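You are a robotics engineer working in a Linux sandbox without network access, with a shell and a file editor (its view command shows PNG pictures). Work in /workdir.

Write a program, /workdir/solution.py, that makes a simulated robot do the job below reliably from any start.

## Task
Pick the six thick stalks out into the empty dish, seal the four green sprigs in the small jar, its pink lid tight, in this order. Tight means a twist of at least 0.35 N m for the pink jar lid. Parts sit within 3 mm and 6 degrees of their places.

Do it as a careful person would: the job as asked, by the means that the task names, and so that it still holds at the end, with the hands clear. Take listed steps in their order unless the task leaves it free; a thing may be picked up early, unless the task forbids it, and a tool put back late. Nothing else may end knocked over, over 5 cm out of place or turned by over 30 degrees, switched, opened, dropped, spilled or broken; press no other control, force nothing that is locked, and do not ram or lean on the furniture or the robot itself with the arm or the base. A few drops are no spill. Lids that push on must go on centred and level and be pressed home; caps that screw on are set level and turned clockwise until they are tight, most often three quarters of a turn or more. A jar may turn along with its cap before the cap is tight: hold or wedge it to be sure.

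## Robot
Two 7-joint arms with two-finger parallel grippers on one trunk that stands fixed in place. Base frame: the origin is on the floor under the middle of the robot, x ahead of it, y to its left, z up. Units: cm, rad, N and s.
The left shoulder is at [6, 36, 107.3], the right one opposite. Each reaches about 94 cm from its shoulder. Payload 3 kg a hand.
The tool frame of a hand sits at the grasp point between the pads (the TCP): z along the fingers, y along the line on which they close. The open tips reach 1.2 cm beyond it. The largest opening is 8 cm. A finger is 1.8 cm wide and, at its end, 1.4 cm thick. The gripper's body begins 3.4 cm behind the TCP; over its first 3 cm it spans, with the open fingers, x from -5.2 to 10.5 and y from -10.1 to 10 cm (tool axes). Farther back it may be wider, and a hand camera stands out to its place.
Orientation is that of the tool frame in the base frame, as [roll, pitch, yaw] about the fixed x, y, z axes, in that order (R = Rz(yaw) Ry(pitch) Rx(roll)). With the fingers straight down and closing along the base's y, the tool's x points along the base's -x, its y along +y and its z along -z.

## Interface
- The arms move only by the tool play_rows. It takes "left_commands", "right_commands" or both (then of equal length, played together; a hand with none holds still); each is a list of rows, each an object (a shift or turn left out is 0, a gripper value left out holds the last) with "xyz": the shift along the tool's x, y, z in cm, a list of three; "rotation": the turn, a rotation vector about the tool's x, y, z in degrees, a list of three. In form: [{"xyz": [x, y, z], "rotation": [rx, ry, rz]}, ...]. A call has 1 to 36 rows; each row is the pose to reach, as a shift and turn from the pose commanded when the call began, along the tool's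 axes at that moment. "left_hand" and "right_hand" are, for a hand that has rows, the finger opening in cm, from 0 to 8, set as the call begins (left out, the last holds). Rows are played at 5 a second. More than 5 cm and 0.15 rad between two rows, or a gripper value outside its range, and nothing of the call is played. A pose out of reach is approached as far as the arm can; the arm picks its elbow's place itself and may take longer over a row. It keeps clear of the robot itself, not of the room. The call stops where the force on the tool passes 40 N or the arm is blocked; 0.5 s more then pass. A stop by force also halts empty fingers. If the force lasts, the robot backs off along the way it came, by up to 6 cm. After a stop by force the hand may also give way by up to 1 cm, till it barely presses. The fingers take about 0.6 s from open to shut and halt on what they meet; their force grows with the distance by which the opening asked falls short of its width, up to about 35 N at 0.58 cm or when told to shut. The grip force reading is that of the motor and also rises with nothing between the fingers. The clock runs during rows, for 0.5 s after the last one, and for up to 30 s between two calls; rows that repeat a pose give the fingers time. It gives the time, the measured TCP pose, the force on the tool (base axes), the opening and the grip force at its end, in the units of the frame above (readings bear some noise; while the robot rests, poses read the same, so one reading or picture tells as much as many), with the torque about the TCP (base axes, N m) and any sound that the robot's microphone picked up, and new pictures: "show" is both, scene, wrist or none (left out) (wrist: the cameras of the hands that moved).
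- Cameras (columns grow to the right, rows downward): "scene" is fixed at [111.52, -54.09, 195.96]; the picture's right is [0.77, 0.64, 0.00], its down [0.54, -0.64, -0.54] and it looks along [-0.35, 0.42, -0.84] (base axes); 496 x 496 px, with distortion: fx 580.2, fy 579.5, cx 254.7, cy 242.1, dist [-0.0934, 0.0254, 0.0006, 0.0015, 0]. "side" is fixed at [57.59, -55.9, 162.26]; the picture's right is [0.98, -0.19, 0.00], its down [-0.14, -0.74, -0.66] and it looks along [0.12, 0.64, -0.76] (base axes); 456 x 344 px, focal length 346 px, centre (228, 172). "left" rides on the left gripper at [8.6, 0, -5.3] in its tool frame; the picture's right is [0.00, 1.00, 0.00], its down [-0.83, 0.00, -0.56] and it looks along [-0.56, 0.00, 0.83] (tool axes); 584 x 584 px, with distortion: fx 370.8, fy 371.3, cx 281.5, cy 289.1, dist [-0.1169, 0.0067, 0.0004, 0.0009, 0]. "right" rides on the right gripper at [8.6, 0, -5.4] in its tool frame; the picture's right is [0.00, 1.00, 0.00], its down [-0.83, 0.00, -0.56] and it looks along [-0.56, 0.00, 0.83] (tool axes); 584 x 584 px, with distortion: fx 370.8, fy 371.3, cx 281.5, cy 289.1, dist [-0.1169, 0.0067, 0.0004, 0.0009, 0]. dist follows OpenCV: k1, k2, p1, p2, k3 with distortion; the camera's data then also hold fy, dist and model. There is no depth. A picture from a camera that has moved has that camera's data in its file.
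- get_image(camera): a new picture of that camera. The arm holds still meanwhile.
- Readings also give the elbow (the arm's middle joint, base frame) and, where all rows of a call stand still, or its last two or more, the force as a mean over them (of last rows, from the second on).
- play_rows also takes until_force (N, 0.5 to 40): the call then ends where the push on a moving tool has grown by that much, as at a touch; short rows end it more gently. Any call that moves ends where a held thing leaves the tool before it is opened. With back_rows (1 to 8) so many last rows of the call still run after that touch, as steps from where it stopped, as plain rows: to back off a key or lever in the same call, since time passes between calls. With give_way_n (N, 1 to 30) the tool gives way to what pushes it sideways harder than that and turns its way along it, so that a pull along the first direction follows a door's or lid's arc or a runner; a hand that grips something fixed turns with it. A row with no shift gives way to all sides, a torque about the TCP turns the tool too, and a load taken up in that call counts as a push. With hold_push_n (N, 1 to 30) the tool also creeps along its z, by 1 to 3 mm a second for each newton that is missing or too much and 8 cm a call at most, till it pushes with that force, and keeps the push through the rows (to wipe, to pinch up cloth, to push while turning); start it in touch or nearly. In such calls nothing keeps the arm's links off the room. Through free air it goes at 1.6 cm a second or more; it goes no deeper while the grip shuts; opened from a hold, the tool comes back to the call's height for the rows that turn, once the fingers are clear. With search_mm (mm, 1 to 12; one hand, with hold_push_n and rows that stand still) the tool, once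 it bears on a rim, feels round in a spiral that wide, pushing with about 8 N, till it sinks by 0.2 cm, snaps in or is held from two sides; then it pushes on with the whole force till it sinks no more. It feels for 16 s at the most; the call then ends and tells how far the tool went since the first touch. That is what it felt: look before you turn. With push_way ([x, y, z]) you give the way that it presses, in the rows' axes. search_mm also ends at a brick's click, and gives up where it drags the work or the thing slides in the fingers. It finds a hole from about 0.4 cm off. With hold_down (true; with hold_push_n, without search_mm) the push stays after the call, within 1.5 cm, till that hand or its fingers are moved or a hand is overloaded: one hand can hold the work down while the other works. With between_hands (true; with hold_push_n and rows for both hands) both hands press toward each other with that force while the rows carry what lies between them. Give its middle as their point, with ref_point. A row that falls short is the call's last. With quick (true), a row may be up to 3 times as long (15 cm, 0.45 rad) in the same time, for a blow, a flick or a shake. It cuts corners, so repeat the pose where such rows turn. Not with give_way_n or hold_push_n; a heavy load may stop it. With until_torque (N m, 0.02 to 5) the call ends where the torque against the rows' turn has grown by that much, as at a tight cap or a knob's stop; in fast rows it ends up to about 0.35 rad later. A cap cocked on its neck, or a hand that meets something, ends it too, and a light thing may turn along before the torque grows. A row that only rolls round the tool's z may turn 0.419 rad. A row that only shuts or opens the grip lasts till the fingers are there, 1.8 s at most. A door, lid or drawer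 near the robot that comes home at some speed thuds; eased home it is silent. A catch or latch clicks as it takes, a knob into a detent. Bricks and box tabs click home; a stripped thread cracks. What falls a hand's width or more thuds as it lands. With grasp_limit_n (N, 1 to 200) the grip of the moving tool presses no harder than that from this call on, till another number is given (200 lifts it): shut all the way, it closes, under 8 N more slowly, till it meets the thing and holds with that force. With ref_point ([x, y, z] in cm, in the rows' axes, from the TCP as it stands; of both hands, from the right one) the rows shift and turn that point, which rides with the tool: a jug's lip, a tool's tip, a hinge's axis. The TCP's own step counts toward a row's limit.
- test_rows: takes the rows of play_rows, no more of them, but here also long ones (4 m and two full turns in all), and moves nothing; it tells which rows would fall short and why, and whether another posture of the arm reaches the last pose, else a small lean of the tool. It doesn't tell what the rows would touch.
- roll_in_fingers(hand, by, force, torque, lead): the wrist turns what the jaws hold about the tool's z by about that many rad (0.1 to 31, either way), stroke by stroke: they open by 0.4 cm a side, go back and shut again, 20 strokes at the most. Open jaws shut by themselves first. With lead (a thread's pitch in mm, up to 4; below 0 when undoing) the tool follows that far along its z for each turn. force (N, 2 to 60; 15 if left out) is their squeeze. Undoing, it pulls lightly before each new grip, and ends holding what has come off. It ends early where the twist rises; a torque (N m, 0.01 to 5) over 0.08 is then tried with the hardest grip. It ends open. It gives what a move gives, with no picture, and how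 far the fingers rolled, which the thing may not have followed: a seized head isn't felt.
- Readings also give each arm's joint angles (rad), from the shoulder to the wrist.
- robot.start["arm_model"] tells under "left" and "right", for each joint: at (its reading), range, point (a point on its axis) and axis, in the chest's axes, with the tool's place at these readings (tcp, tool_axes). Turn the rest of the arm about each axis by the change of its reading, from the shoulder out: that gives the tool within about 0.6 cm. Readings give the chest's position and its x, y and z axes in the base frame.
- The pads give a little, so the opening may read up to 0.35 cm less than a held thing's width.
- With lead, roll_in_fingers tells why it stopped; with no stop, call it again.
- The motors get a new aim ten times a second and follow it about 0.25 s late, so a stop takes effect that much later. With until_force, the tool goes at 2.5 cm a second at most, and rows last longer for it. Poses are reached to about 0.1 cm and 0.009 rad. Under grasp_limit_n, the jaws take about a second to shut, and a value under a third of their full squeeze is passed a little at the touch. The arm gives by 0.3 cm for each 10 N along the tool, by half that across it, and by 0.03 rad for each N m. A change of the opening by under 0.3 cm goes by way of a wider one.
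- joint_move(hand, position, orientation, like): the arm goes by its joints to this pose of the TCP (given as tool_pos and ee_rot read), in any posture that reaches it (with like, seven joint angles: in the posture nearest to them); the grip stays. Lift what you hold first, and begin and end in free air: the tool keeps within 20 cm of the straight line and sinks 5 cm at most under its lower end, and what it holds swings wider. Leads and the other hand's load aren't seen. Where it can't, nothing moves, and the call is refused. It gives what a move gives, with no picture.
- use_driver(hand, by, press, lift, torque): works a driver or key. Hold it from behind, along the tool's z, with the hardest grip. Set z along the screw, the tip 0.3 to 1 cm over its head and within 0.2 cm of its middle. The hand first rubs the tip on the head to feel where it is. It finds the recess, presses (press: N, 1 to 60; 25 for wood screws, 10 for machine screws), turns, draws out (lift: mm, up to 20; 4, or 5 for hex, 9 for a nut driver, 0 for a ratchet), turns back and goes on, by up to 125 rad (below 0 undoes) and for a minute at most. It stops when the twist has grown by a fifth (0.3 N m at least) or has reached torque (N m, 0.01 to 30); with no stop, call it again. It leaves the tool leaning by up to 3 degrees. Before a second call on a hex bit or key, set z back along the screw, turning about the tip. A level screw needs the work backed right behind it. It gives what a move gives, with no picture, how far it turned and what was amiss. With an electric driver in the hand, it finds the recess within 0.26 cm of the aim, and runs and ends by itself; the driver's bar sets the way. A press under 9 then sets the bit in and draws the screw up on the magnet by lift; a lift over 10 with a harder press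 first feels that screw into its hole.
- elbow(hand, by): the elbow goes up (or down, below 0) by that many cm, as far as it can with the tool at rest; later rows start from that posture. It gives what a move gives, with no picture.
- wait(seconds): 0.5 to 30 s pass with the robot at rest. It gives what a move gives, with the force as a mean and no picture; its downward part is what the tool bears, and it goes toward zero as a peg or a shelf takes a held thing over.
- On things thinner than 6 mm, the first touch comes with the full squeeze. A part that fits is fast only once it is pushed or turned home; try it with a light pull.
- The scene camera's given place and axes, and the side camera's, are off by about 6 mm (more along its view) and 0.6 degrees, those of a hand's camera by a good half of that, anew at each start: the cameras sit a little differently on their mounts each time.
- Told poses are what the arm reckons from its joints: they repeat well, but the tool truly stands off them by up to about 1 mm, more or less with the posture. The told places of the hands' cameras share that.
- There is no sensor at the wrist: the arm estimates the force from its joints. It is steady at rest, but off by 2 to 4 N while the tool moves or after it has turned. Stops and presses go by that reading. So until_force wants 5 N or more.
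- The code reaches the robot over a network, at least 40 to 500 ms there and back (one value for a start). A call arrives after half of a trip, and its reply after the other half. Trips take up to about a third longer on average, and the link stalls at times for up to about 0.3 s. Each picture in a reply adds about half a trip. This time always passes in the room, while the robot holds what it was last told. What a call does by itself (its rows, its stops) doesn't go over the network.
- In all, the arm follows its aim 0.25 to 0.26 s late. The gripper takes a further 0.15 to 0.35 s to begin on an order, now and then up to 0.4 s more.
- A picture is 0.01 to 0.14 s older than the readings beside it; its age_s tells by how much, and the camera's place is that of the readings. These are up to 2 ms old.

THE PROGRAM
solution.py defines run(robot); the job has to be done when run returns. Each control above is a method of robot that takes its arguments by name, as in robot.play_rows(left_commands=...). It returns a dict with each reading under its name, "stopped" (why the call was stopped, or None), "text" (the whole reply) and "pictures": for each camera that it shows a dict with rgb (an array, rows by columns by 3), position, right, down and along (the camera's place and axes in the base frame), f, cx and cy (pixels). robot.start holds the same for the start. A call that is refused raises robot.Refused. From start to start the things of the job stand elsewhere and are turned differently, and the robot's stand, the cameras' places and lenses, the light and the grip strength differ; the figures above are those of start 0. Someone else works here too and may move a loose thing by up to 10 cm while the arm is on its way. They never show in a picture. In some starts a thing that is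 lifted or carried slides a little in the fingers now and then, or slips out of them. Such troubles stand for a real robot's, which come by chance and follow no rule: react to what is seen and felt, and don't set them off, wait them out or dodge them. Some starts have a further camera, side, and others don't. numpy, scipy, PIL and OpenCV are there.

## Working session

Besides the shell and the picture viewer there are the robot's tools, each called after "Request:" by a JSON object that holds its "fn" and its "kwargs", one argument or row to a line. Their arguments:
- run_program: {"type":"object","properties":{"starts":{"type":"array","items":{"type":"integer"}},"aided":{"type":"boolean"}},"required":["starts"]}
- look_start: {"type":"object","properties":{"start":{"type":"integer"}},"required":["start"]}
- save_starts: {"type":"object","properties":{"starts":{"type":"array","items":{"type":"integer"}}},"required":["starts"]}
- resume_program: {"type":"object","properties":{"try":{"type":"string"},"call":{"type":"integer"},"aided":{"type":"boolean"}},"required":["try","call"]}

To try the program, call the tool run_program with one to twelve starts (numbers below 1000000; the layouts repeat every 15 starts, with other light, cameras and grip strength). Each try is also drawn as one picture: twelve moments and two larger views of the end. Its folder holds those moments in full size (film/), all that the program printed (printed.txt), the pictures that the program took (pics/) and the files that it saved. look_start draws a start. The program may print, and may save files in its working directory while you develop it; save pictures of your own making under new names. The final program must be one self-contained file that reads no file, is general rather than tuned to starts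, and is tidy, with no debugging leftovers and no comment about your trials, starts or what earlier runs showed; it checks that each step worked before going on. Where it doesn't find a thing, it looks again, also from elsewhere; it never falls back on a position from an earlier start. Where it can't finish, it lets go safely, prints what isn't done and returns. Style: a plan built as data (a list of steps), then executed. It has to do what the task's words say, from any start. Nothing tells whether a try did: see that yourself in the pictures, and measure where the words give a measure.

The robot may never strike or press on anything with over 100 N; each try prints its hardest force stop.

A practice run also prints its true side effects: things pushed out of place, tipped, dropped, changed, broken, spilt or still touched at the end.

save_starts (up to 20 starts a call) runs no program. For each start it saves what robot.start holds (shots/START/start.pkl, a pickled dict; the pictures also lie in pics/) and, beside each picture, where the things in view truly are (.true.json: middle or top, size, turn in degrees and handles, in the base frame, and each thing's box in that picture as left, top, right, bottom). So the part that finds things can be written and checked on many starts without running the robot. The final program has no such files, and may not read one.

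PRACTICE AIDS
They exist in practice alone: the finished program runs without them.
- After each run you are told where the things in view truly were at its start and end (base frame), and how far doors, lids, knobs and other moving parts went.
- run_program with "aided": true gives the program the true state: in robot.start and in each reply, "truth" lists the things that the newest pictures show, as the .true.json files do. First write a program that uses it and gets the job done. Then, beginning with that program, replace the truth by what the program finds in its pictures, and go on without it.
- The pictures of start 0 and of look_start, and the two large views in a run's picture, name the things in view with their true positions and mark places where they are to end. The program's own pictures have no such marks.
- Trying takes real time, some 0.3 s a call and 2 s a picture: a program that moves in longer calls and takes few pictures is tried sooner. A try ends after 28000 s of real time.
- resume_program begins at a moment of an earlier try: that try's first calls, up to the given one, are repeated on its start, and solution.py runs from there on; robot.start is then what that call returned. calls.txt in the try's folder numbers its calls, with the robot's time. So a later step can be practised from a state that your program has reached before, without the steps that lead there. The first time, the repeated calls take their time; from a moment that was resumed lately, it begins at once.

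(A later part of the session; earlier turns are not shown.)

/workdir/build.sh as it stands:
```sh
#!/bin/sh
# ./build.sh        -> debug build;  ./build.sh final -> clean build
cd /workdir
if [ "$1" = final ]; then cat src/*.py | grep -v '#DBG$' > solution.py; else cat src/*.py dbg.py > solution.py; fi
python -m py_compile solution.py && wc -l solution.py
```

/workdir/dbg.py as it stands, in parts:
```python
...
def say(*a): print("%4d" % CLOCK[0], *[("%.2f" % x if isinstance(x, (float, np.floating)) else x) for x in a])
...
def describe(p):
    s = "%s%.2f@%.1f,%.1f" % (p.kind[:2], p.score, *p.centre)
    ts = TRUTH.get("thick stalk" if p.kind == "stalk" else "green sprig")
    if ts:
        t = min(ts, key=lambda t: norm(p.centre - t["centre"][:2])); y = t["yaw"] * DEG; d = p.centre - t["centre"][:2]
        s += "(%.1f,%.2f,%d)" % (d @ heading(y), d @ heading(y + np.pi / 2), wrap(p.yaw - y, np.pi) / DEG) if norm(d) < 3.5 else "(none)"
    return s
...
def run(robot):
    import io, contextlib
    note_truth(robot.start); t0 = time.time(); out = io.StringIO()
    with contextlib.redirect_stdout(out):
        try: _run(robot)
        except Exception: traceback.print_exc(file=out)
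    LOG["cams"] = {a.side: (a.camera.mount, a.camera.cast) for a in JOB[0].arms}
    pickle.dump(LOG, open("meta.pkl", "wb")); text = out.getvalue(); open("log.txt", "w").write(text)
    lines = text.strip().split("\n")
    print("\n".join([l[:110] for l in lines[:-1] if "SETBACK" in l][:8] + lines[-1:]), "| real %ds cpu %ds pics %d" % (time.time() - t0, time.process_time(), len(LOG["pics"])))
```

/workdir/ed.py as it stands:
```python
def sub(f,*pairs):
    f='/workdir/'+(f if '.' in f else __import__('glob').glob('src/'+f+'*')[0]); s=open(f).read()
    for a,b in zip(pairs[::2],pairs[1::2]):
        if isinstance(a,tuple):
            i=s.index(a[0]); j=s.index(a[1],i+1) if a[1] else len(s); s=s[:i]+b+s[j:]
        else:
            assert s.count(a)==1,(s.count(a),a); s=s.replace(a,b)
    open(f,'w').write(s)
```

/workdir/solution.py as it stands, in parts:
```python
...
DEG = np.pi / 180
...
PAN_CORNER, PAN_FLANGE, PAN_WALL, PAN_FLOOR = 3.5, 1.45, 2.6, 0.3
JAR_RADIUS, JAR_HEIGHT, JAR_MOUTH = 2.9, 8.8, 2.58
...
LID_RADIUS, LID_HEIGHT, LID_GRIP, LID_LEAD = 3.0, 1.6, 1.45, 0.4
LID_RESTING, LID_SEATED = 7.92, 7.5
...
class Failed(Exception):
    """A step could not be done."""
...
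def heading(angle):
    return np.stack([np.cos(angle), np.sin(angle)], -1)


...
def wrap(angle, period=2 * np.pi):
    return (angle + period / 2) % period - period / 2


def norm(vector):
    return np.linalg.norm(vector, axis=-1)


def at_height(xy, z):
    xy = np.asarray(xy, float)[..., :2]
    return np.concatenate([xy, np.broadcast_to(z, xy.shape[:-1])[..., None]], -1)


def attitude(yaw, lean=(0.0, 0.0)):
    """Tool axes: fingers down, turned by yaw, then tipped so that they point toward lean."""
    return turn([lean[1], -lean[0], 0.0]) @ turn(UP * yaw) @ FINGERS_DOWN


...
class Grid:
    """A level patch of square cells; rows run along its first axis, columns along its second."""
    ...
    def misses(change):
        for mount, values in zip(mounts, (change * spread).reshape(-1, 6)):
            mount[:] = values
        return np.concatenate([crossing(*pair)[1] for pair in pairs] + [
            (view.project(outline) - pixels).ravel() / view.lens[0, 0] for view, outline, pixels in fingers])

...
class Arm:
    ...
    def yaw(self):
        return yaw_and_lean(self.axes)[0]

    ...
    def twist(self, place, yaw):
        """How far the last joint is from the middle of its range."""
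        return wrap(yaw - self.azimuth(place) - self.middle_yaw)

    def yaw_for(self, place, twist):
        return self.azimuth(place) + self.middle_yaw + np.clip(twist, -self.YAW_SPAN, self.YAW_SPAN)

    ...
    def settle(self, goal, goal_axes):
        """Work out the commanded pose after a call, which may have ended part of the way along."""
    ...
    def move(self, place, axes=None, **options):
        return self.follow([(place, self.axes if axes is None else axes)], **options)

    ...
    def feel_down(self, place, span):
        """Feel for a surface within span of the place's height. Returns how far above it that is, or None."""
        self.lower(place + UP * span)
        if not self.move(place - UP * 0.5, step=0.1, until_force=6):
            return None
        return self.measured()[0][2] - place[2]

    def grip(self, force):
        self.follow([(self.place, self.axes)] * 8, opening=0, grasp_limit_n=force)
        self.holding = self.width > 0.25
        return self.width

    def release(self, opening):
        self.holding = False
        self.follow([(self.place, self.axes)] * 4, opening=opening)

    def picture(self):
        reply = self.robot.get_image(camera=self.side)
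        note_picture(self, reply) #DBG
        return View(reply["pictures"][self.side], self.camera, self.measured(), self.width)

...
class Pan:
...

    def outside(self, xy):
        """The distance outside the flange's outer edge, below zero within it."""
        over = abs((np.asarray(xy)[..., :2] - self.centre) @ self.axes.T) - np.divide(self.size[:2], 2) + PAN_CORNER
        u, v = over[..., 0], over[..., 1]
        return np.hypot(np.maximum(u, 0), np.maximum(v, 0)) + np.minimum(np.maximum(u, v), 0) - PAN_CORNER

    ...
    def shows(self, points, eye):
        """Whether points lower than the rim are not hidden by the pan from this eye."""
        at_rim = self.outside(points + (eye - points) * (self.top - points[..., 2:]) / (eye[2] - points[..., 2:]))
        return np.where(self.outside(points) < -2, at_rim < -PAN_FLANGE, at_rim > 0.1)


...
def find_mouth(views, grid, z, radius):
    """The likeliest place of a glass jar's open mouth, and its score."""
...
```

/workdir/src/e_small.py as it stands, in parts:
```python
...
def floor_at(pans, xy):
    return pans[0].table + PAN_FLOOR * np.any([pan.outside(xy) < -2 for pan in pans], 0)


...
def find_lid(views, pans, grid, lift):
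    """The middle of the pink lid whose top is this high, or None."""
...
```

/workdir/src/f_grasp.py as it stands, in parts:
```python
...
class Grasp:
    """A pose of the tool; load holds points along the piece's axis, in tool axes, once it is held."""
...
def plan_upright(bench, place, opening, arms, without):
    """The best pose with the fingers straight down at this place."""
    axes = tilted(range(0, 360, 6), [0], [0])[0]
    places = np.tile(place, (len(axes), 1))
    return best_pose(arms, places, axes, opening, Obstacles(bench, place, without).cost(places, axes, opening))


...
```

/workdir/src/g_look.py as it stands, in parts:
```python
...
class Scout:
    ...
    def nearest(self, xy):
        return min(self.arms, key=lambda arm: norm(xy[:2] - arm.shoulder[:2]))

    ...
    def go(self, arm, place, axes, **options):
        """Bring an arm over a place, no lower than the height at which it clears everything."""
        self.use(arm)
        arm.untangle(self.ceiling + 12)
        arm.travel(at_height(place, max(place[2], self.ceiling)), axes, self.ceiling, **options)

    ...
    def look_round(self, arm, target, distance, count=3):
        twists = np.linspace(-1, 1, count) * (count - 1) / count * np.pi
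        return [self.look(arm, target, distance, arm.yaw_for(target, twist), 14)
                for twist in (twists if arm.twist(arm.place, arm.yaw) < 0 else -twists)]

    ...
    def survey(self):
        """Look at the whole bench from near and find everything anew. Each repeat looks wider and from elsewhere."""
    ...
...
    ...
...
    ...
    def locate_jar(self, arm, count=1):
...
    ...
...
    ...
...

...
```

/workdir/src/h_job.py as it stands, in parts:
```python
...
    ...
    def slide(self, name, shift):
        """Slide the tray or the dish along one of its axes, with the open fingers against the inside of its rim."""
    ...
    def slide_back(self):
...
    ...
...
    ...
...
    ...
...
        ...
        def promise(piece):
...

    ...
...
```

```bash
        """The pieces of a kind on the grid that are not yet in their vessel."""
        bench = self.bench
        if kind == "sprig":
            return find_sprigs(views, bench.pans, grid, bench.jar)
        return [stalk for stalk in find_stalks(views, bench.pans, grid) if bench.dish.outside(stalk.centre) > -2]

    def search(self, kind, xy):
        """Find the pieces of a kind around a place anew. Returns how many more of them lie there than were known."""
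        def near(piece):
            return piece.kind == kind and norm(piece.centre - xy[:2]) < 12.5

        bench = self.bench
        views = self.look_round(self.nearest(xy), at_height(xy, bench.table), 26)
        found = list(filter(near, self.loose(kind, views, Grid(xy, 16, 0.08))))
        gain = sum(piece.score > 0.4 for piece in found) - sum(piece.score > 0.4 for piece in filter(near, bench.pieces))
        bench.pieces = [piece for piece in bench.pieces if not near(piece)] + found
        say("search", xy, gain, " ".join(describe(p) for p in found)) #DBG
        return gain

    def place_pan(self, name, pan):
        """Note a pan's new place; what lies in it has gone along."""
        was = getattr(self.bench, name)
        for piece in self.bench.pieces:
            if was.outside(piece.centre) < -2:
                piece.centre = piece.centre + pan.centre - was.centre
        setattr(self.bench, name, pan.facing(was.yaw))

    def locate_pan(self, name, arm, views=None):
        """Find the tray or the dish again. Returns the views that show it."""
        bench, pan = self.bench, getattr(self.bench, name)
        target = at_height(pan.centre, pan.top)
        views = views or [self.look(arm, target, pan.size[1] + 3, arm.yaw, 12)]
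        found, score = fit_pan(views, pan, 0.15)
        say("  ", name, found.centre, found.yaw / DEG, score) #DBG
        if score < 0.58:
            views = self.look_round(arm, target, 36)
            found = find_pan(views, pan.size, pan.table, Grid(target, 34, 0.3), bench.tray if name == "dish" else None)
            say("  refound", found and (found.centre, found.yaw / DEG, found.score)) #DBG
        if not found:
            raise Failed(f"the {name} is not in sight")
        self.place_pan(name, found)
        return views

    def locate_jar(self, arm, count=1):
        """Find the open jar again, from so many sides. Returns how far it is from where it was."""
        bench, was, top = self.bench, self.bench.jar, self.bench.table + JAR_HEIGHT
        mouth = at_height(was, top)
        for _ in range(3):
            views = self.look_round(arm, mouth, 15, count) if count > 1 else [self.look(arm, mouth, 15, arm.yaw, 20)]
            found, score = find_mouth(views, Grid(mouth, 5, 0.04), top, JAR_MOUTH)
            say("jar", found, score, error("sample jar", found)) #DBG
            if score > 0.09 and norm(found - mouth[:2]) < 0.7:
                bench.jar = found
                return norm(found - was)
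            views = self.look_round(arm, at_height(was, top), 28, 4)
            mouth = at_height(find_mouth(views, Grid(was, 16, 0.1), top, JAR_MOUTH)[0], top)
        raise Failed("the jar is not in sight")

    def locate_lid(self, arm, xy, height):
        """Find the lid near a place, its top this high over the table."""
        bench = self.bench
        for distance in (20, 32, 20, 20):
            views = self.look_round(arm, at_height(xy, bench.table + height), distance, 2 if distance == 20 else 3)
            found = find_lid(views, bench.pans, Grid(xy, 16, 0.15), height)
            if found is not None and norm(found - xy) < 1.5 and distance == 20:
                say(error("pink jar lid", found)) #DBG
                return found
            xy = xy if found is None else found
        raise Failed("the lid is not in sight")

    def sight_piece(self, piece, views):
        """The piece as these views show it, near where it is thought to lie."""
        found = [other for other in self.loose(piece.kind, views, Grid(piece.centre, 7, 0.06, piece.yaw))
                 if piece.matches(other)]
        note_sighting(piece, views) #DBG
        if not found:
            raise Failed(f"no {piece.kind} lies there")
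        say("  sight", describe(found[0])) #DBG
        return found[0]

    def inspect(self, piece):
        """Look at a piece from close by, and at the vessels that stand near it."""
        bench, arm = self.bench, self.nearest(piece.centre)
        if norm(piece.centre - bench.jar) < 18:
            self.locate_jar(arm)
        views = self.look_round(arm, at_height(piece.centre, piece.floor), 19, 2 if piece.score > 0.7 else 3)
        for name in ("tray", "dish"):
            if abs(getattr(bench, name).outside(piece.centre)) < 6:
                self.locate_pan(name, arm, views)
        return self.sight_piece(piece, views), views

    def stalks_in_dish(self, views):
        dish = self.bench.dish
        stalks = find_stalks(views, self.bench.pans, Grid(dish.centre, np.divide(dish.size[:2], 2), 0.08, dish.yaw))
        say("  in dish", np.array([stalk.score for stalk in stalks])) #DBG
        return [stalk for stalk in stalks if stalk.score > 0.42 and dish.outside(stalk.centre) < -2]

    def carries_leaves(self, arm):
        """Whether tan shows beside the held piece both here and against the bare table beyond the tray."""
        tray = self.bench.tray
        views = [arm.picture(), self.look(arm, at_height(tray.centre + 6 * tray.axes[0], tray.top), 18, tray.yaw, 32)]
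        grid = Grid((1, 0), (2.5, 1.5), 0.04)
        tan = np.min([view.sample(view.tool_pose[0] + at_height(grid.xy, 0.8) @ view.tool_pose[1].T,
                                  view.tint("tan"))[0] for view in views], 0)
        leaves = ndimage.binary_opening((tan > 0.3) & (abs(grid.xy[..., 1]) > 0.4), iterations=3)
        say("  leaves", leaves.sum() * grid.cell ** 2) #DBG
        return leaves.sum() * grid.cell ** 2 > 0.22
E
rm src/g_job.py; cat > src/h_job.py <<'E'


# ---------------------------------------------------------------- the job

class Job(Scout):
    """The steps of the job."""

    def __init__(self, robot):
        super().__init__(robot)
        self.slid = {"tray": np.zeros(2), "dish": np.zeros(2)}
        self.jar_home, self.laid, self.misses = None, [], []

    def let_go(self):
        """Put whatever is held back where it was taken, and raise the hands."""
        for arm in self.out:
            if arm.holding:
                place, axes = arm.taken_at
                with suppress(Failed):
                    if norm(arm.place - place) > 0.5:
                        arm.travel(place + 12 * UP, axes, place[2] + 12, step=2.5)
                        arm.feel_down(place, 1.5)
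                arm.release(arm.width + 0.8)
            arm.move(at_height(arm.place, max(arm.place[2], self.ceiling)), step=2)

    # ---- making room

    def slide(self, name, shift):
        """Slide the tray or the dish along one of its axes, with the open fingers against the inside of its rim."""
        pan, way = getattr(self.bench, name), shift / norm(shift)
        rim = pan.centre + way * (abs(pan.axes @ way) @ pan.size[:2] / 2 - PAN_FLANGE)
        start = at_height(rim - 2.15 * way, pan.top + 0.55)
        end = start + at_height(1.15 * way + shift, 0)
        axes, pitch, _ = tilted(bearing(way) / DEG + np.array([0, 180]), range(-24, 25, 6), [0])
        ends = end - 1.2 * (axes[..., 2] + UP)
        cost = abs(pitch) / 10 + Obstacles(self.bench, end, pan).cost(ends, axes, 5)
        pose = min((best_pose([arm], ends, axes, 5, cost + arm.strain(ends + start - end, axes)) for arm in self.arms),
                   key=lambda pose: pose.cost + 0.3 * (pose.arm not in self.out))
        say("slide", name, shift, pose.cost) #DBG
        if pose.cost == np.inf:
            raise Failed(f"the {name} cannot be slid")
        self.go(pose.arm, pose.place + start - end, pose.axes, opening=pose.opening)
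        pose.arm.lower(pose.place + start - end)
        pose.arm.follow([(pose.place, pose.axes), (pose.place - at_height(0.6 * way, 0), pose.axes)], step=0.3)
        self.place_pan(name, replace(pan, centre=pan.centre + shift))
        self.slid[name] = self.slid[name] + shift

    def slide_back(self):
        """Undo the slides of the tray and the dish."""
        for name in ("dish", "tray"):
            pan = getattr(self.bench, name)
            for axis in pan.axes:
                if abs(self.slid[name] @ axis) > 0.8:
                    self.locate_pan(name, self.nearest(pan.centre))
                    self.slide(name, -axis * (self.slid[name] @ axis))

    def slides_away(self, name, piece):
        """The shifts, none among them, that take a pan away from a piece beside it without meeting anything."""
        bench, pan, shifts = self.bench, getattr(self.bench, name), [np.zeros(2)]
        if piece.floor == pan.table and pan.outside(piece.centre) < 5:
            way = max(np.vstack([pan.axes, -pan.axes]), key=lambda way: pan.outside(piece.centre - way))
            rim, normals = pan.outline()
            for length in (1.2, 2.2, 3.2):
                ahead = rim[normals @ way > 0.3] + (length + 0.3) * way
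                if bench.tops(ahead, pan).max() > pan.table + 2.6 or self.slid[name] @ way + length > 4.5:
                    break
                shifts.append(length * way)
        return shifts

    def drag(self, piece, shift):
        """Press on a piece with the shut fingertips and draw it along the floor."""
        pose = plan_drag(self.bench, piece, shift, self.arms)
        self.go(pose.arm, pose.place, pose.axes, opening=0)
        level = pose.arm.feel_down(pose.place, 0.8) or 0.0
        say("drag", shift, pose.cost, level) #DBG
        start = pose.place + UP * (min(level, 0.3) - 0.13)
        end = start + at_height(shift, 0)
        pose.arm.follow([(start, pose.axes), (end, pose.axes), (end + UP, pose.axes)], step=0.25)
        piece.centre = piece.centre + shift

    def make_room(self, piece, cost, handicap):
        """Slide a pan, set the jar aside or drag the piece if that gives a better grasp. Returns whether it did."""
        def bother(remedy):
            tray, dish, jar, drag = remedy
            return 1.5 * jar + 0.6 * drag.any() + sum(0.5 * s.any() + 0.1 * norm(s) for s in (tray, dish, drag))

        bench, best = self.bench, None
        drags = [length * heading(bench.tray.yaw + k * np.pi / 4) for length in (2.5, 5) for k in range(8)]
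        outward = piece.centre - bench.tray.centre
        drags = [np.zeros(2)] + [drag for drag in drags if norm(outward + drag) < norm(outward) + 1.2]
        for remedy in sorted(itertools.product(self.slides_away("tray", piece), self.slides_away("dish", piece),
                                               {False, norm(piece.centre - bench.jar) < 14}, drags), key=bother)[1:140]:
            tray, dish, jar, drag = remedy
            total = bother(remedy)
            changed = replace(bench, tray=replace(bench.tray, centre=bench.tray.centre + tray),
                              dish=replace(bench.dish, centre=bench.dish.centre + dish), jar=None if jar else bench.jar)
            if total < cost and drag.any():
                total += 0.5 * plan_drag(changed, piece, drag, self.arms).cost
            if total < cost:
                total += plan_grasp(changed, replace(piece, centre=piece.centre + drag), self.arms, handicap).cost
            if total < cost:
                cost, best = total, remedy
        if best is None:
            return False
        tray, dish, jar, drag = best
        say("remedy", *best, cost) #DBG
        if jar:
            self.set_jar_aside(piece.centre)
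        for name, shift in (("tray", tray), ("dish", dish)):
            if shift.any():
                self.slide(name, shift)
        if not (jar or tray.any() or dish.any()):
            self.drag(piece, drag)
        return True

    def spot_for_jar(self, merit):
        """The free place beside the tray that has the most merit, a function of its room and its position."""
        bench, arm = self.bench, self.nearest(self.bench.jar)
        grid = Grid(bench.tray.centre, (20, 54), 0.3, bench.tray.yaw)
        room = ndimage.distance_transform_edt(bench.tops(grid.xy, bench.jar) == 0) * grid.cell
        beyond = (grid.xy - grid.centre) @ grid.axes[0]
        free = (room > 4.0) & (beyond > -7) & (arm.slack(at_height(grid.xy, bench.table + 6), FINGERS_DOWN) > 1.5)
        if not free.any():
            raise Failed("there is no free place for the jar")
        return grid.xy[free][merit(room[free], grid.xy[free]).argmax()]

    def set_jar_aside(self, avoid):
        """Carry the open jar, upright, to a roomy place well away from avoid."""
        bench, arm = self.bench, self.nearest(self.bench.jar)
        height = bench.table + JAR_HEIGHT - 2.4
        self.locate_jar(arm)
        spot = self.spot_for_jar(lambda room, xy: np.minimum(room, 9) + np.minimum(norm(xy - avoid), 14)
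                                 - 0.25 * norm(xy - bench.jar))
        if self.jar_home is None:
            self.jar_home = bench.jar
        say("move jar", bench.jar, spot) #DBG
        self.take_round(plan_upright(bench, at_height(bench.jar, height), 8, [arm], bench.jar), JAR_RADIUS, 20)
        self.stand_jar(arm, spot, height)

    def take_round(self, pose, radius, force):
        """Grip the jar or the lid from above."""
        if pose.cost == np.inf:
            raise Failed("there is no room for the hand")
        self.go(pose.arm, pose.place, pose.axes, opening=pose.opening)
        pose.arm.lower(pose.place)
        if abs(pose.arm.grip(force) - 2 * radius) > 0.5:
            raise Failed("the fingers did not close on the jar or its lid")

    def stand_jar(self, arm, spot, height):
        """Stand the held jar on the table, carrying it just high enough; height is that of the tool once it stands."""
        bench = self.bench
        pose = plan_upright(bench, at_height(spot, height), 8, [arm], bench.jar)
        way = np.linspace(arm.place[:2], spot, 40)[:, None] + 4 * heading(np.arange(12) * np.pi / 6)
        above = height + max(bench.tops(way, bench.jar).max() - bench.table, 1) + 1.2
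        arm.travel(at_height(spot, above), pose.axes, above, step=2.5)
        level = arm.feel_down(at_height(spot, height), 1.0)
        say("stand", level) #DBG
        if level is None:
            arm.feel_down(at_height(spot, height - 1), 0.5)
        arm.release(8)
        arm.move(at_height(arm.place, self.ceiling), step=2)
        bench.jar = spot

    # ---- stalks and sprigs

    def missed(self, piece):
        return sum(piece.distance(xy) < 0.6 for xy in self.misses)

    def pick(self, piece, goal):
        """Take a piece, by choice with the arm that reaches the goal. Returns the grasp."""
        def handicap(arm):
            return 0.8 * ramp(norm(goal - arm.shoulder[:2]), 78, 92)

        for bearable in (2.2 - 1.2 * self.missed(piece), 3.0, 4.0, np.inf):
            piece, views = self.inspect(piece)
            self.bench.pieces = [other for other in self.bench.pieces if not piece.matches(other)]
            grasp = plan_grasp(self.bench, piece, self.arms, handicap)
            say("  plan", grasp.dbg) #DBG
            if grasp.cost <= bearable or not self.make_room(piece, grasp.cost + max(2.2 - bearable, 0), handicap):
                break
        if grasp.cost == np.inf:
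            raise Failed(f"there is no room for the hand at a {piece.kind}")
        arm = grasp.arm
        self.go(arm, grasp.place, grasp.axes, opening=grasp.opening)
        arm.lower(grasp.place + UP * (4 + piece.width))
        shift = self.sight_piece(piece, views + [arm.picture()] * 6).centre - piece.centre
        if piece.kind == "stalk":
            shift -= heading(piece.yaw) * (shift @ heading(piece.yaw))
        level = arm.feel_down(grasp.place + at_height(np.clip(shift, -0.25, 0.25), 0), piece.width + 0.6)
        say("  touch", level) #DBG
        arm.move(at_height(arm.place, grasp.place[2] + (level or 0) + 0.07))
        width = arm.grip(10)
        say("  width", width) #DBG
        if not (0.4 < width < 0.75 or 6 < width < 7.6 if piece.kind == "stalk" else 1.5 < width < 3.4):
            raise Failed(f"the fingers did not close on a {piece.kind} alone")
        arm.move(arm.place + UP * 5, step=1)
        return grasp

    def lay(self, grasp, pan, crowding):
        """Put the held piece down in a pan. Returns the points along it, or None if the arm does not reach."""
        pose = plan_laying(self.bench, pan, grasp, crowding)
        say("  lay", pose.place, np.round(pose.axes[2, :2] / DEG), pose.cost) #DBG
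        if pose.cost == np.inf:
            return None
        self.go(pose.arm, pose.place, pose.axes)
        pose.arm.lower(pose.place)
        pose.arm.release(pose.opening)
        pose.arm.move(pose.place + 4 * UP, step=1)
        return pose.place + grasp.load @ pose.axes.T

    def put_down(self, piece, grasp):
        """Put the held piece down on a bare part of the tray that both arms reach."""
        bench, arm = self.bench, grasp.arm
        views = self.locate_pan("tray", arm, self.look_round(arm, at_height(bench.tray.centre, bench.table), 27, 2))
        grid = Grid(bench.tray.centre, 17, 0.2)
        leaves = blur(fuse((view.sample(points, view.tint("tan") + view.tint("green"))[0], weight)
                           for view, points, weight in sightings(views, bench.pans, grid, 0.4))[0], 5)

        def crowding(load):
            slack = np.min([each.slack(load[:, 3], FINGERS_DOWN) for each in self.arms], 0)
            return (4 * leaves[grid.cells(load)].mean(1) + 0.3 * np.maximum(2 - slack, 0)
                    + ramp(bench.tray.outside(load[:, 3]), -7, -5))

        load = self.lay(grasp, bench.tray, crowding)
        if load is None:
            raise Failed("the tray is out of reach")
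        bench.pieces.append(replace(piece, centre=load[3, :2], yaw=bearing(load[6] - load[0]), score=1.0,
                                    floor=bench.table + PAN_FLOOR, put_down=piece.put_down + 1))

    def into_dish(self, grasp):
        """Lay a held stalk across the dish, apart from the others. Returns whether the arm reaches that far."""
        def crowding(load):
            askew = np.sin(bearing(load[:, 6] - load[:, 0]) - self.bench.dish.yaw)
            slot = wrap((load[:, 3, :2] - self.bench.dish.centre) @ self.bench.dish.axes[1], 2.2)
            return (0.8 * abs(askew) + 0.2 * abs(slot)
                    + sum(3 * ramp(stalk.distance(load).min(1), 1.8, 0.6) for stalk in self.laid))

        self.locate_pan("dish", grasp.arm)
        return self.lay(grasp, self.bench.dish, crowding) is not None

    def into_jar(self, grasp):
        """Let a held sprig go in the jar's mouth. Returns whether the arm reaches that far."""
        bench, arm = self.bench, grasp.arm
        axes, pitch, _ = tilted(range(0, 360, 15), range(-24, 25, 6), [0])
        lowest = (gripper_points(arm.width + 1) @ axes[:, 2].T).min(0)
        places = at_height(bench.jar - (axes @ grasp.load[3])[:, :2], bench.table + JAR_HEIGHT + 0.35 - lowest)
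        swing = abs(arm.twist(places, yaw_and_lean(axes)[0]) - arm.twist(arm.place, arm.yaw))
        pose = best_pose([arm], places, axes, arm.width + 1, abs(pitch) / 10 + 0.1 * swing)
        if pose.cost > 4:
            return False
        offset = pose.place - at_height(bench.jar, 0)
        self.locate_jar(arm)
        self.go(arm, at_height(bench.jar, 0) + offset, pose.axes)
        arm.lower(at_height(bench.jar, 0) + offset)
        arm.release(pose.opening)
        return True

    def confirm(self, kind, brought, closely):
        """How many of the pieces that were brought to their vessel are in it."""
        bench, arm = self.bench, self.out[0]
        if kind == "sprig":
            closely |= self.locate_jar(self.nearest(bench.jar)) > 0.7
            return brought - max(self.search(kind, bench.jar), 0) if closely else brought
        self.laid = self.stalks_in_dish(self.locate_pan("dish", arm))
        if len(self.laid) != brought or closely:
            middle = at_height(bench.dish.centre, bench.table)
            self.laid = self.stalks_in_dish(self.look_round(self.nearest(middle), middle, 23))
        return min(len(self.laid), brought)

    def bring(self, piece, vessel):
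        """Take one piece toward its vessel. Returns whether it may have got there."""
        self.bench.pieces.remove(piece)
        grasp = None
        try:
            if any(norm(piece.centre - xy) > 8 for xy in self.misses[-1:]) or not self.misses:
                self.slide_back(piece)
            grasp = self.pick(piece, vessel)
            among_leaves = piece.floor > self.bench.table and grasp.arm.width < 4 and piece.put_down < 2
            deliver = self.into_dish if piece.kind == "stalk" else self.into_jar
            if not (among_leaves and self.carries_leaves(grasp.arm)) and deliver(grasp):
                return True
            self.put_down(piece, grasp)
            return False
        except Failed as why:
            say("SETBACK", why) #DBG
            dropped = grasp is not None and not grasp.arm.holding
            spot = grasp.arm.place[:2] if dropped else piece.centre
            self.misses.append(piece.centre)
            self.let_go()
            found = self.search(piece.kind, spot)
            return dropped and found < 1 and norm(spot - vessel) < (18 if piece.kind == "stalk" else 7)

    def gather(self, kind, count):
        """Bring so many stalks into the dish, or so many sprigs into the jar."""
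        def promise(piece):
            return piece.score * 0.6 ** self.missed(piece)

        bench, brought, done, surveyed_at, surveys = self.bench, 0, 0, len(self.misses), 0
        for _ in range(4 * count + 6):
            piece = max((piece for piece in bench.pieces if piece.kind == kind), key=promise, default=None)
            if piece is None or promise(piece) < 0.17 and len(self.misses) > surveyed_at + surveys:
                surveyed_at, surveys = len(self.misses), surveys + 1
                if surveys > 4:
                    break
                self.survey()
                continue
            say("PIECE", done, describe(piece)) #DBG
            if self.bring(piece, bench.dish.centre if kind == "stalk" else bench.jar):
                brought += 1
                done = self.confirm(kind, brought if kind == "stalk" else done + 1, done + 1 == count)
            if done >= count:
                return
        raise Failed(f"only {done} of the {count} {kind}s are in place")

    # ---- the lid

    def lid_height(self, arm):
        """How high over the table the lid on the jar sits, felt with the shut fingers."""
        place = at_height(self.bench.jar, self.bench.table + LID_SEATED + LID_HEIGHT + 1.2)
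        self.go(arm, place, attitude(arm.yaw_for(place, arm.twist(place, arm.yaw))), opening=0)
        level = arm.feel_down(place, 1.8)
        arm.move(at_height(place, self.ceiling), step=2)
        say("lid height", level) #DBG
        if level is None:
            raise Failed("the lid is not on the jar")
        return LID_SEATED + level

    def set_lid(self):
        """Set the lid level on the jar's neck."""
        bench, arm = self.bench, self.nearest(self.bench.jar)
        if bench.lid is None:
            self.survey()
        if bench.lid is None:
            raise Failed("the lid is not in sight")
        if plan_upright(bench, at_height(bench.lid, bench.table + LID_GRIP), 7, [arm], bench.lid).cost > 1.5:
            self.set_jar_aside(bench.lid)
        self.locate_jar(arm, 3)
        near, bench.lid = bench.lid, None
        place = at_height(self.locate_lid(arm, near, LID_HEIGHT), 0)
        place[2] = floor_at(bench.pans, place) + LID_GRIP
        self.take_round(plan_upright(bench, place, 7, [arm], None), LID_RADIUS, 200)
        place = at_height(bench.jar, bench.table + LID_RESTING + LID_GRIP)
        self.go(arm, place, attitude(arm.yaw_for(place, arm.twist(place, arm.yaw))), step=2.5)
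        found, score = find_mouth([arm.picture()], Grid(place, 5, 0.04), bench.table + JAR_HEIGHT, JAR_MOUTH)
        say("jar under lid", found - bench.jar, score) #DBG
        if norm(found - bench.jar) > 0.5:
            self.locate_jar(arm, 3)
            place[:2] = bench.jar
            self.go(arm, place, attitude(arm.yaw_for(place, 0)))
        for offset in [np.zeros(2), *(0.2 * heading(np.arange(5) * 4 * np.pi / 5))]:
            level = arm.feel_down(place + at_height(offset, 0), 1.5)
            say("lid on", level) #DBG
            if level is None or level < 0.45:
                break
            arm.move(at_height(arm.place, place[2] + 1.6), step=0.5)
        if level is None or level > 0.45:
            raise Failed("the lid did not go onto the neck")
        arm.release(7.4)
        if abs(self.lid_height(arm) - LID_RESTING) > 0.4:
            raise Failed("the lid does not sit level on the neck")

    def grip_lid(self, arm, height, twist):
        """Find the jar by its lid, which sits this high, and grip the lid with the wrist wound up by twist."""
        bench = self.bench
        bench.jar = self.locate_lid(arm, bench.jar, height + LID_HEIGHT)
        place = at_height(bench.jar, bench.table + height + LID_GRIP - 0.15)
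        self.take_round(Grasp(arm, place, attitude(arm.yaw_for(place, twist)), 7.6, 0), LID_RADIUS, 200)

    def screw(self, arm, angle, **options):
        arm.follow([(arm.place - UP * LID_LEAD * part / (2 * np.pi), turn(-UP * part) @ arm.axes)
                    for part in np.linspace(0, angle, int(angle) + 2)[1:]], **options)

    def run_lid_down(self):
        """Turn the lid down its thread, pressing lightly so that the jar stands still."""
        arm = self.nearest(self.bench.jar)
        self.grip_lid(arm, LID_RESTING, np.pi)
        place, axes = arm.place, arm.axes
        self.screw(arm, 270 * DEG, hold_push_n=6)
        arm.release(7.4)
        arm.travel(place - UP * 0.75 * LID_LEAD, turn(-UP * np.pi / 2) @ axes, 0)
        arm.grip(200)
        self.screw(arm, 110 * DEG, hold_push_n=6)
        arm.release(7.4)
        if self.lid_height(arm) > LID_SEATED + 0.28:
            raise Failed("the lid did not run down its thread")

    def meeting(self, helper):
        """The helper's pose, level and as near to the jar's place as it reaches, for holding the lifted jar."""
        between = np.mean([arm.shoulder[:2] for arm in self.arms], 0) + (56, 0)
        for xy in np.linspace(self.bench.jar, between, 30):
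            way = heading(helper.azimuth(xy) - helper.outward * 55 * DEG)
            place, axes = at_height(xy, self.bench.table + 17), attitude(bearing(way), way * np.pi / 2)
            if helper.slack(place, axes) > 9:
                break
        return place, axes

    def tighten(self, twist):
        """Lift the jar by its lid, hold it with the other hand, turn the lid up to twist (N m) and stand it down."""
        bench, arm = self.bench, self.nearest(self.bench.jar)
        helper, = (other for other in self.arms if other is not arm)
        self.grip_lid(arm, LID_SEATED, 100 * DEG)
        height, felt = arm.place[2], 0.0
        place, axes = self.meeting(helper)
        top, waiting = place + 5 * UP, place - 14 * axes[:, 2]
        behind = place - 26 * axes[:, 2] + 4 * UP, attitude(bearing(axes[:, 2]))
        self.use(arm, helper)
        helper.travel(*behind, self.ceiling, opening=8)
        try:
            helper.move(waiting, axes)
            arm.travel(top, attitude(arm.yaw_for(top, 100 * DEG)), height + 6, step=2.5)
            helper.move(place, axes, step=2)
            say("helper", helper.measured()[0] - place, helper.read("joint angles")) #DBG
            if abs(helper.grip(200) - 2 * JAR_RADIUS) > 0.5:
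                raise Failed("the jar did not come along with its lid")
            rest, turned = helper.read("moment")[2], 0.0
            while felt < twist and turned < 220 * DEG:
                angle = (6 if felt < 0.15 else 3) * DEG
                self.screw(arm, angle)
                felt, turned = abs(arm.reply[f"{helper.side}_moment"][2] - rest), turned + angle
                say("twist", turned / DEG, felt, arm.reply[f"{helper.side}_ft_force"], arm.read("moment")) #DBG
        finally:
            helper.release(8)
            helper.move(waiting, axes, step=2)
        home = bench.jar if self.jar_home is None else self.jar_home
        arm.move(at_height(top, height + 6), step=2.5)
        self.stand_jar(arm, self.spot_for_jar(lambda room, xy: -norm(xy - home)), height)
        helper.move(*behind)
        if felt < twist:
            raise Failed("the lid did not come tight")

    def check_jar(self):
        """See that the closed jar stands, and feel that its lid is down on its seat."""
        arm = self.nearest(self.bench.jar)
        self.bench.jar = self.locate_lid(arm, self.bench.jar, LID_SEATED + LID_HEIGHT)
        if abs(self.lid_height(arm) - LID_SEATED) > 0.3:
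            raise Failed("the lid is not on its seat")


# The steps: (what is done, by which method, with which arguments, in how many attempts at the most).
PLAN = [
    ("find the tray", Job.find_tray, {}, 2),
    ("find the things on the bench", Job.survey, {}, 3),
    ("pick the six stalks into the dish", Job.gather, {"kind": "stalk", "count": 6}, 1),
    ("put the four sprigs into the jar", Job.gather, {"kind": "sprig", "count": 4}, 1),
    ("slide the tray and the dish back", Job.slide_back, {}, 3),
    ("set the lid on the jar", Job.set_lid, {}, 4),
    ("run the lid down its thread", Job.run_lid_down, {}, 3),
    ("tighten the lid", Job.tighten, {"twist": 0.6}, 3),
    ("check the closed jar", Job.check_jar, {}, 2),
    ("take the hands away", Job.use, {}, 2),
]


def run(robot):
    job = Job(robot)
    for number, (name, step, arguments, attempts) in enumerate(PLAN):
        for _ in range(attempts):
            try:
                step(job, **arguments)
                break
            except Failed as why:
                print(f"Could not {name}: {why}.")
                with suppress(Failed):
                    job.let_go()
        else:
            print(f"Not done: {'; '.join(name for name, *_ in PLAN[number:])}.")
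            return
    print("Done.")
E
```

```text
[[0.0, 0.0, -1.0], [0.0893, 0.996, 0.0], [0.077, -0.0069, -0.997], [0.1097, 0.994, 0.0016], [-0.9112, 0.0999, 0.3997], [0.1091, 0.994, 0.0003], [-0.0008, -0.0002, 1.0]] [[-2.86234, 2.86234], [-1.72788, 1.72788], [-2.86234, 2.86234], [0.10472, 3.03687], [-2.86234, 2.86234], [-0.57596, 3.12414], [-3.64774, 2.07694]]
```

```bash
cd /workdir; cat > e1.py <<'E'
from ed import sub
sub('d','''    def outside(self, xy):''','''    def facing(self, yaw):
        """The same pan, with its short axis pointing the way that is nearer to yaw."""
        return replace(self, yaw=yaw + wrap(self.yaw - yaw, np.pi))

    def outside(self, xy):''',
'Whether points lower than the rim are not hidden','Whether points are not hidden',
'return np.where(self.outside(points) < -2, at_rim < -PAN_FLANGE, at_rim > 0.1)','return np.where(self.outside(points) < -2, at_rim < -PAN_FLANGE, at_rim > 0.1) | (points[..., 2] > self.top)')
sub('h',
'self.jar_home, self.laid, self.misses = None, [], []','self.jar_home, self.lid_level, self.laid, self.misses = None, None, [], []',
('    def slide_back','    def slides_away'),
'''    def slide_back(self, piece=None):
        """Undo the slides of the dish and the tray, but for those that give this piece room."""
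        for name in ("dish", "tray"):
            pan = getattr(self.bench, name)
            for way in np.vstack([pan.axes, -pan.axes]):
                length = self.slid[name] @ way
                if length < 0.8 or piece and max(pan.outside(piece.centre) + 0.5, -1) < pan.outside(piece.centre - way) < 8:
                    continue
                self.locate_pan(name, self.nearest(pan.centre))
                self.slide(name, -length * way)

''',
'''            if any(norm(piece.centre - xy) > 8 for xy in self.misses[-1:]) or not self.misses:
                self.slide_back(piece)
''','''            self.slide_back(piece)
            self.bench.pieces.remove(piece)
''',
'''        self.bench.pieces.remove(piece)
        grasp = None
''','''        grasp = None
''',
('    def confirm','    def bring'),
'''    def count_in_dish(self, brought, closely):
        """How many of the stalks that were brought to the dish lie in it."""
        self.laid = self.stalks_in_dish(self.locate_pan("dish", self.out[0]))
        if closely or len(self.laid) != brought:
            middle = at_height(self.bench.dish.centre, self.bench.table)
            self.laid = self.stalks_in_dish(self.look_round(self.nearest(middle), middle, 23))
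        return min(len(self.laid), brought)

    def beside_jar(self, closely):
        """How many of the sprigs that were brought to the jar have missed it."""
        moved = self.locate_jar(self.nearest(self.bench.jar)) > 0.7
        return max(self.search("sprig", self.bench.jar), 0) if closely or moved else 0

''',
('        bench, brought, done, surveyed_at','    # ---- the lid'),
'''        bench, unchecked, known_misses = self.bench, False, len(self.misses)
        brought = done = surveys = 0
        for _ in range(4 * count + 8):
            with suppress(Failed):
                if unchecked:
                    last = done + 1 == count
                    done = self.count_in_dish(brought, last) if kind == "stalk" else done + 1 - self.beside_jar(last)
                    unchecked = False
                if done >= count:
                    return
                piece = max((piece for piece in bench.pieces if piece.kind == kind), key=promise, default=None)
                if piece and (promise(piece) > 0.17 or len(self.misses) <= known_misses + surveys):
                    say("PIECE", done, describe(piece)) #DBG
                    unchecked = self.bring(piece, bench.dish.centre if kind == "stalk" else bench.jar)
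                    brought += unchecked
                elif surveys < 4:
                    known_misses, surveys = len(self.misses), surveys + 1
                    self.survey()
        raise Failed(f"only {done} of the {count} {kind}s are in place")

''',
('    def lid_height','    def screw'),
'''    def feel_lid(self, arm):
        """Feel with the shut fingers how high over the table the lid on the jar sits."""
        place = at_height(self.bench.jar, self.bench.table + LID_SEATED + LID_HEIGHT + 1.2)
        self.go(arm, place, attitude(arm.yaw_for(place, arm.twist(place, arm.yaw))))
        arm.grip(5)
        level = arm.feel_down(place, 1.8)
        arm.move(at_height(place, self.ceiling), step=2)
        say("lid height", level) #DBG
        if level is None:
            raise Failed("the lid is not on the jar")
        return LID_SEATED + level

    def take_lid(self, arm):
        bench = self.bench
        if bench.lid is None:
            self.survey()
        if bench.lid is None:
            raise Failed("the lid is not in sight")
        self.locate_jar(arm, 3)
        near, bench.lid = bench.lid, None
        bench.lid = self.locate_lid(arm, near, LID_HEIGHT)
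        place = at_height(bench.lid, floor_at(bench.pans, bench.lid) + LID_GRIP)
        if plan_upright(bench, place, 7, [arm], bench.lid).cost > 1.5 and norm(bench.lid - bench.jar) < 14:
            self.set_jar_aside(bench.lid)
            self.locate_jar(arm, 3)
        self.take_round(plan_upright(bench, place, 7, [arm], bench.lid), LID_RADIUS, 200)

    def lower_lid(self, arm):
        """Lower the held lid onto the jar's neck, feeling round if it lands on the rim, and let it settle."""
        bench = self.bench
        place = at_height(bench.jar, bench.table + LID_RESTING + LID_GRIP)
        self.go(arm, place, attitude(arm.yaw_for(place, arm.twist(place, arm.yaw))), step=2.5)
        found, score = find_mouth([arm.picture()], Grid(place, 5, 0.04), bench.table + JAR_HEIGHT, JAR_MOUTH)
        say("jar under lid", found - bench.jar, score) #DBG
        if norm(found - bench.jar) > 0.5:
            self.locate_jar(arm, 3)
            place[:2] = bench.jar
            self.go(arm, place, attitude(arm.yaw_for(place, 0)))
        for offset in [np.zeros(2), *(0.2 * heading(np.arange(5) * 4 * np.pi / 5))]:
            level = arm.feel_down(place + at_height(offset, 0), 1.5)
            say("lid on", level) #DBG
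            if level is None:
                break
            if level < 0.45:
                arm.release(7.4)
                return
            arm.move(at_height(arm.place, place[2] + 1.6), step=0.5)
        raise Failed("the lid did not go onto the neck")

    def set_lid(self):
        """Set the lid level on the jar's neck, unless it lies there already."""
        bench, arm = self.bench, self.nearest(self.bench.jar)
        top = LID_RESTING + LID_HEIGHT
        views = self.look_round(arm, at_height(bench.jar, bench.table + top), 16, 2)
        if find_lid(views, bench.pans, Grid(bench.jar, 4.5, 0.15), top) is None:
            self.take_lid(arm)
            self.lower_lid(arm)
        self.lid_level, origin = self.feel_lid(arm), arm.taken_at
        if self.lid_level > LID_RESTING + 0.4:
            self.grip_lid(arm, 0)
            arm.taken_at = origin
            raise Failed("the lid does not sit level on the neck")
        bench.lid = None

    def grip_lid(self, arm, twist):
        """Find the jar by its lid, and grip the lid with the wrist wound up by twist."""
        bench = self.bench
        bench.jar = self.locate_lid(arm, bench.jar, self.lid_level + LID_HEIGHT)
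        place = at_height(bench.jar, bench.table + self.lid_level + LID_GRIP)
        self.take_round(Grasp(arm, place, attitude(arm.yaw_for(place, twist)), 7.6, 0), LID_RADIUS, 200)

''',
'self.grip_lid(arm, LID_RESTING, np.pi)','self.grip_lid(arm, np.pi)',
'''        if self.lid_height(arm) > LID_SEATED + 0.28:
            raise Failed("the lid did not run down its thread")
''','''        level = self.feel_lid(arm)
        if level > max(self.lid_level - 0.2, LID_SEATED + 0.15):
            raise Failed("the lid did not run down its thread")
        self.lid_level = level
''',
'self.grip_lid(arm, LID_SEATED, 100 * DEG)','self.grip_lid(arm, 100 * DEG)',
'abs(self.lid_height(arm) - LID_SEATED) > 0.3','abs(self.feel_lid(arm) - LID_SEATED) > 0.3')
sub('dbg.py','if "SETBACK" in l]','if "SETBACK" in l or "Could not" in l]')
E
python e1.py; ./build.sh; python -m pyflakes solution.py 2>&1 | head
```

```text
1739 solution.py
python3.13: No module named pyflakes
```

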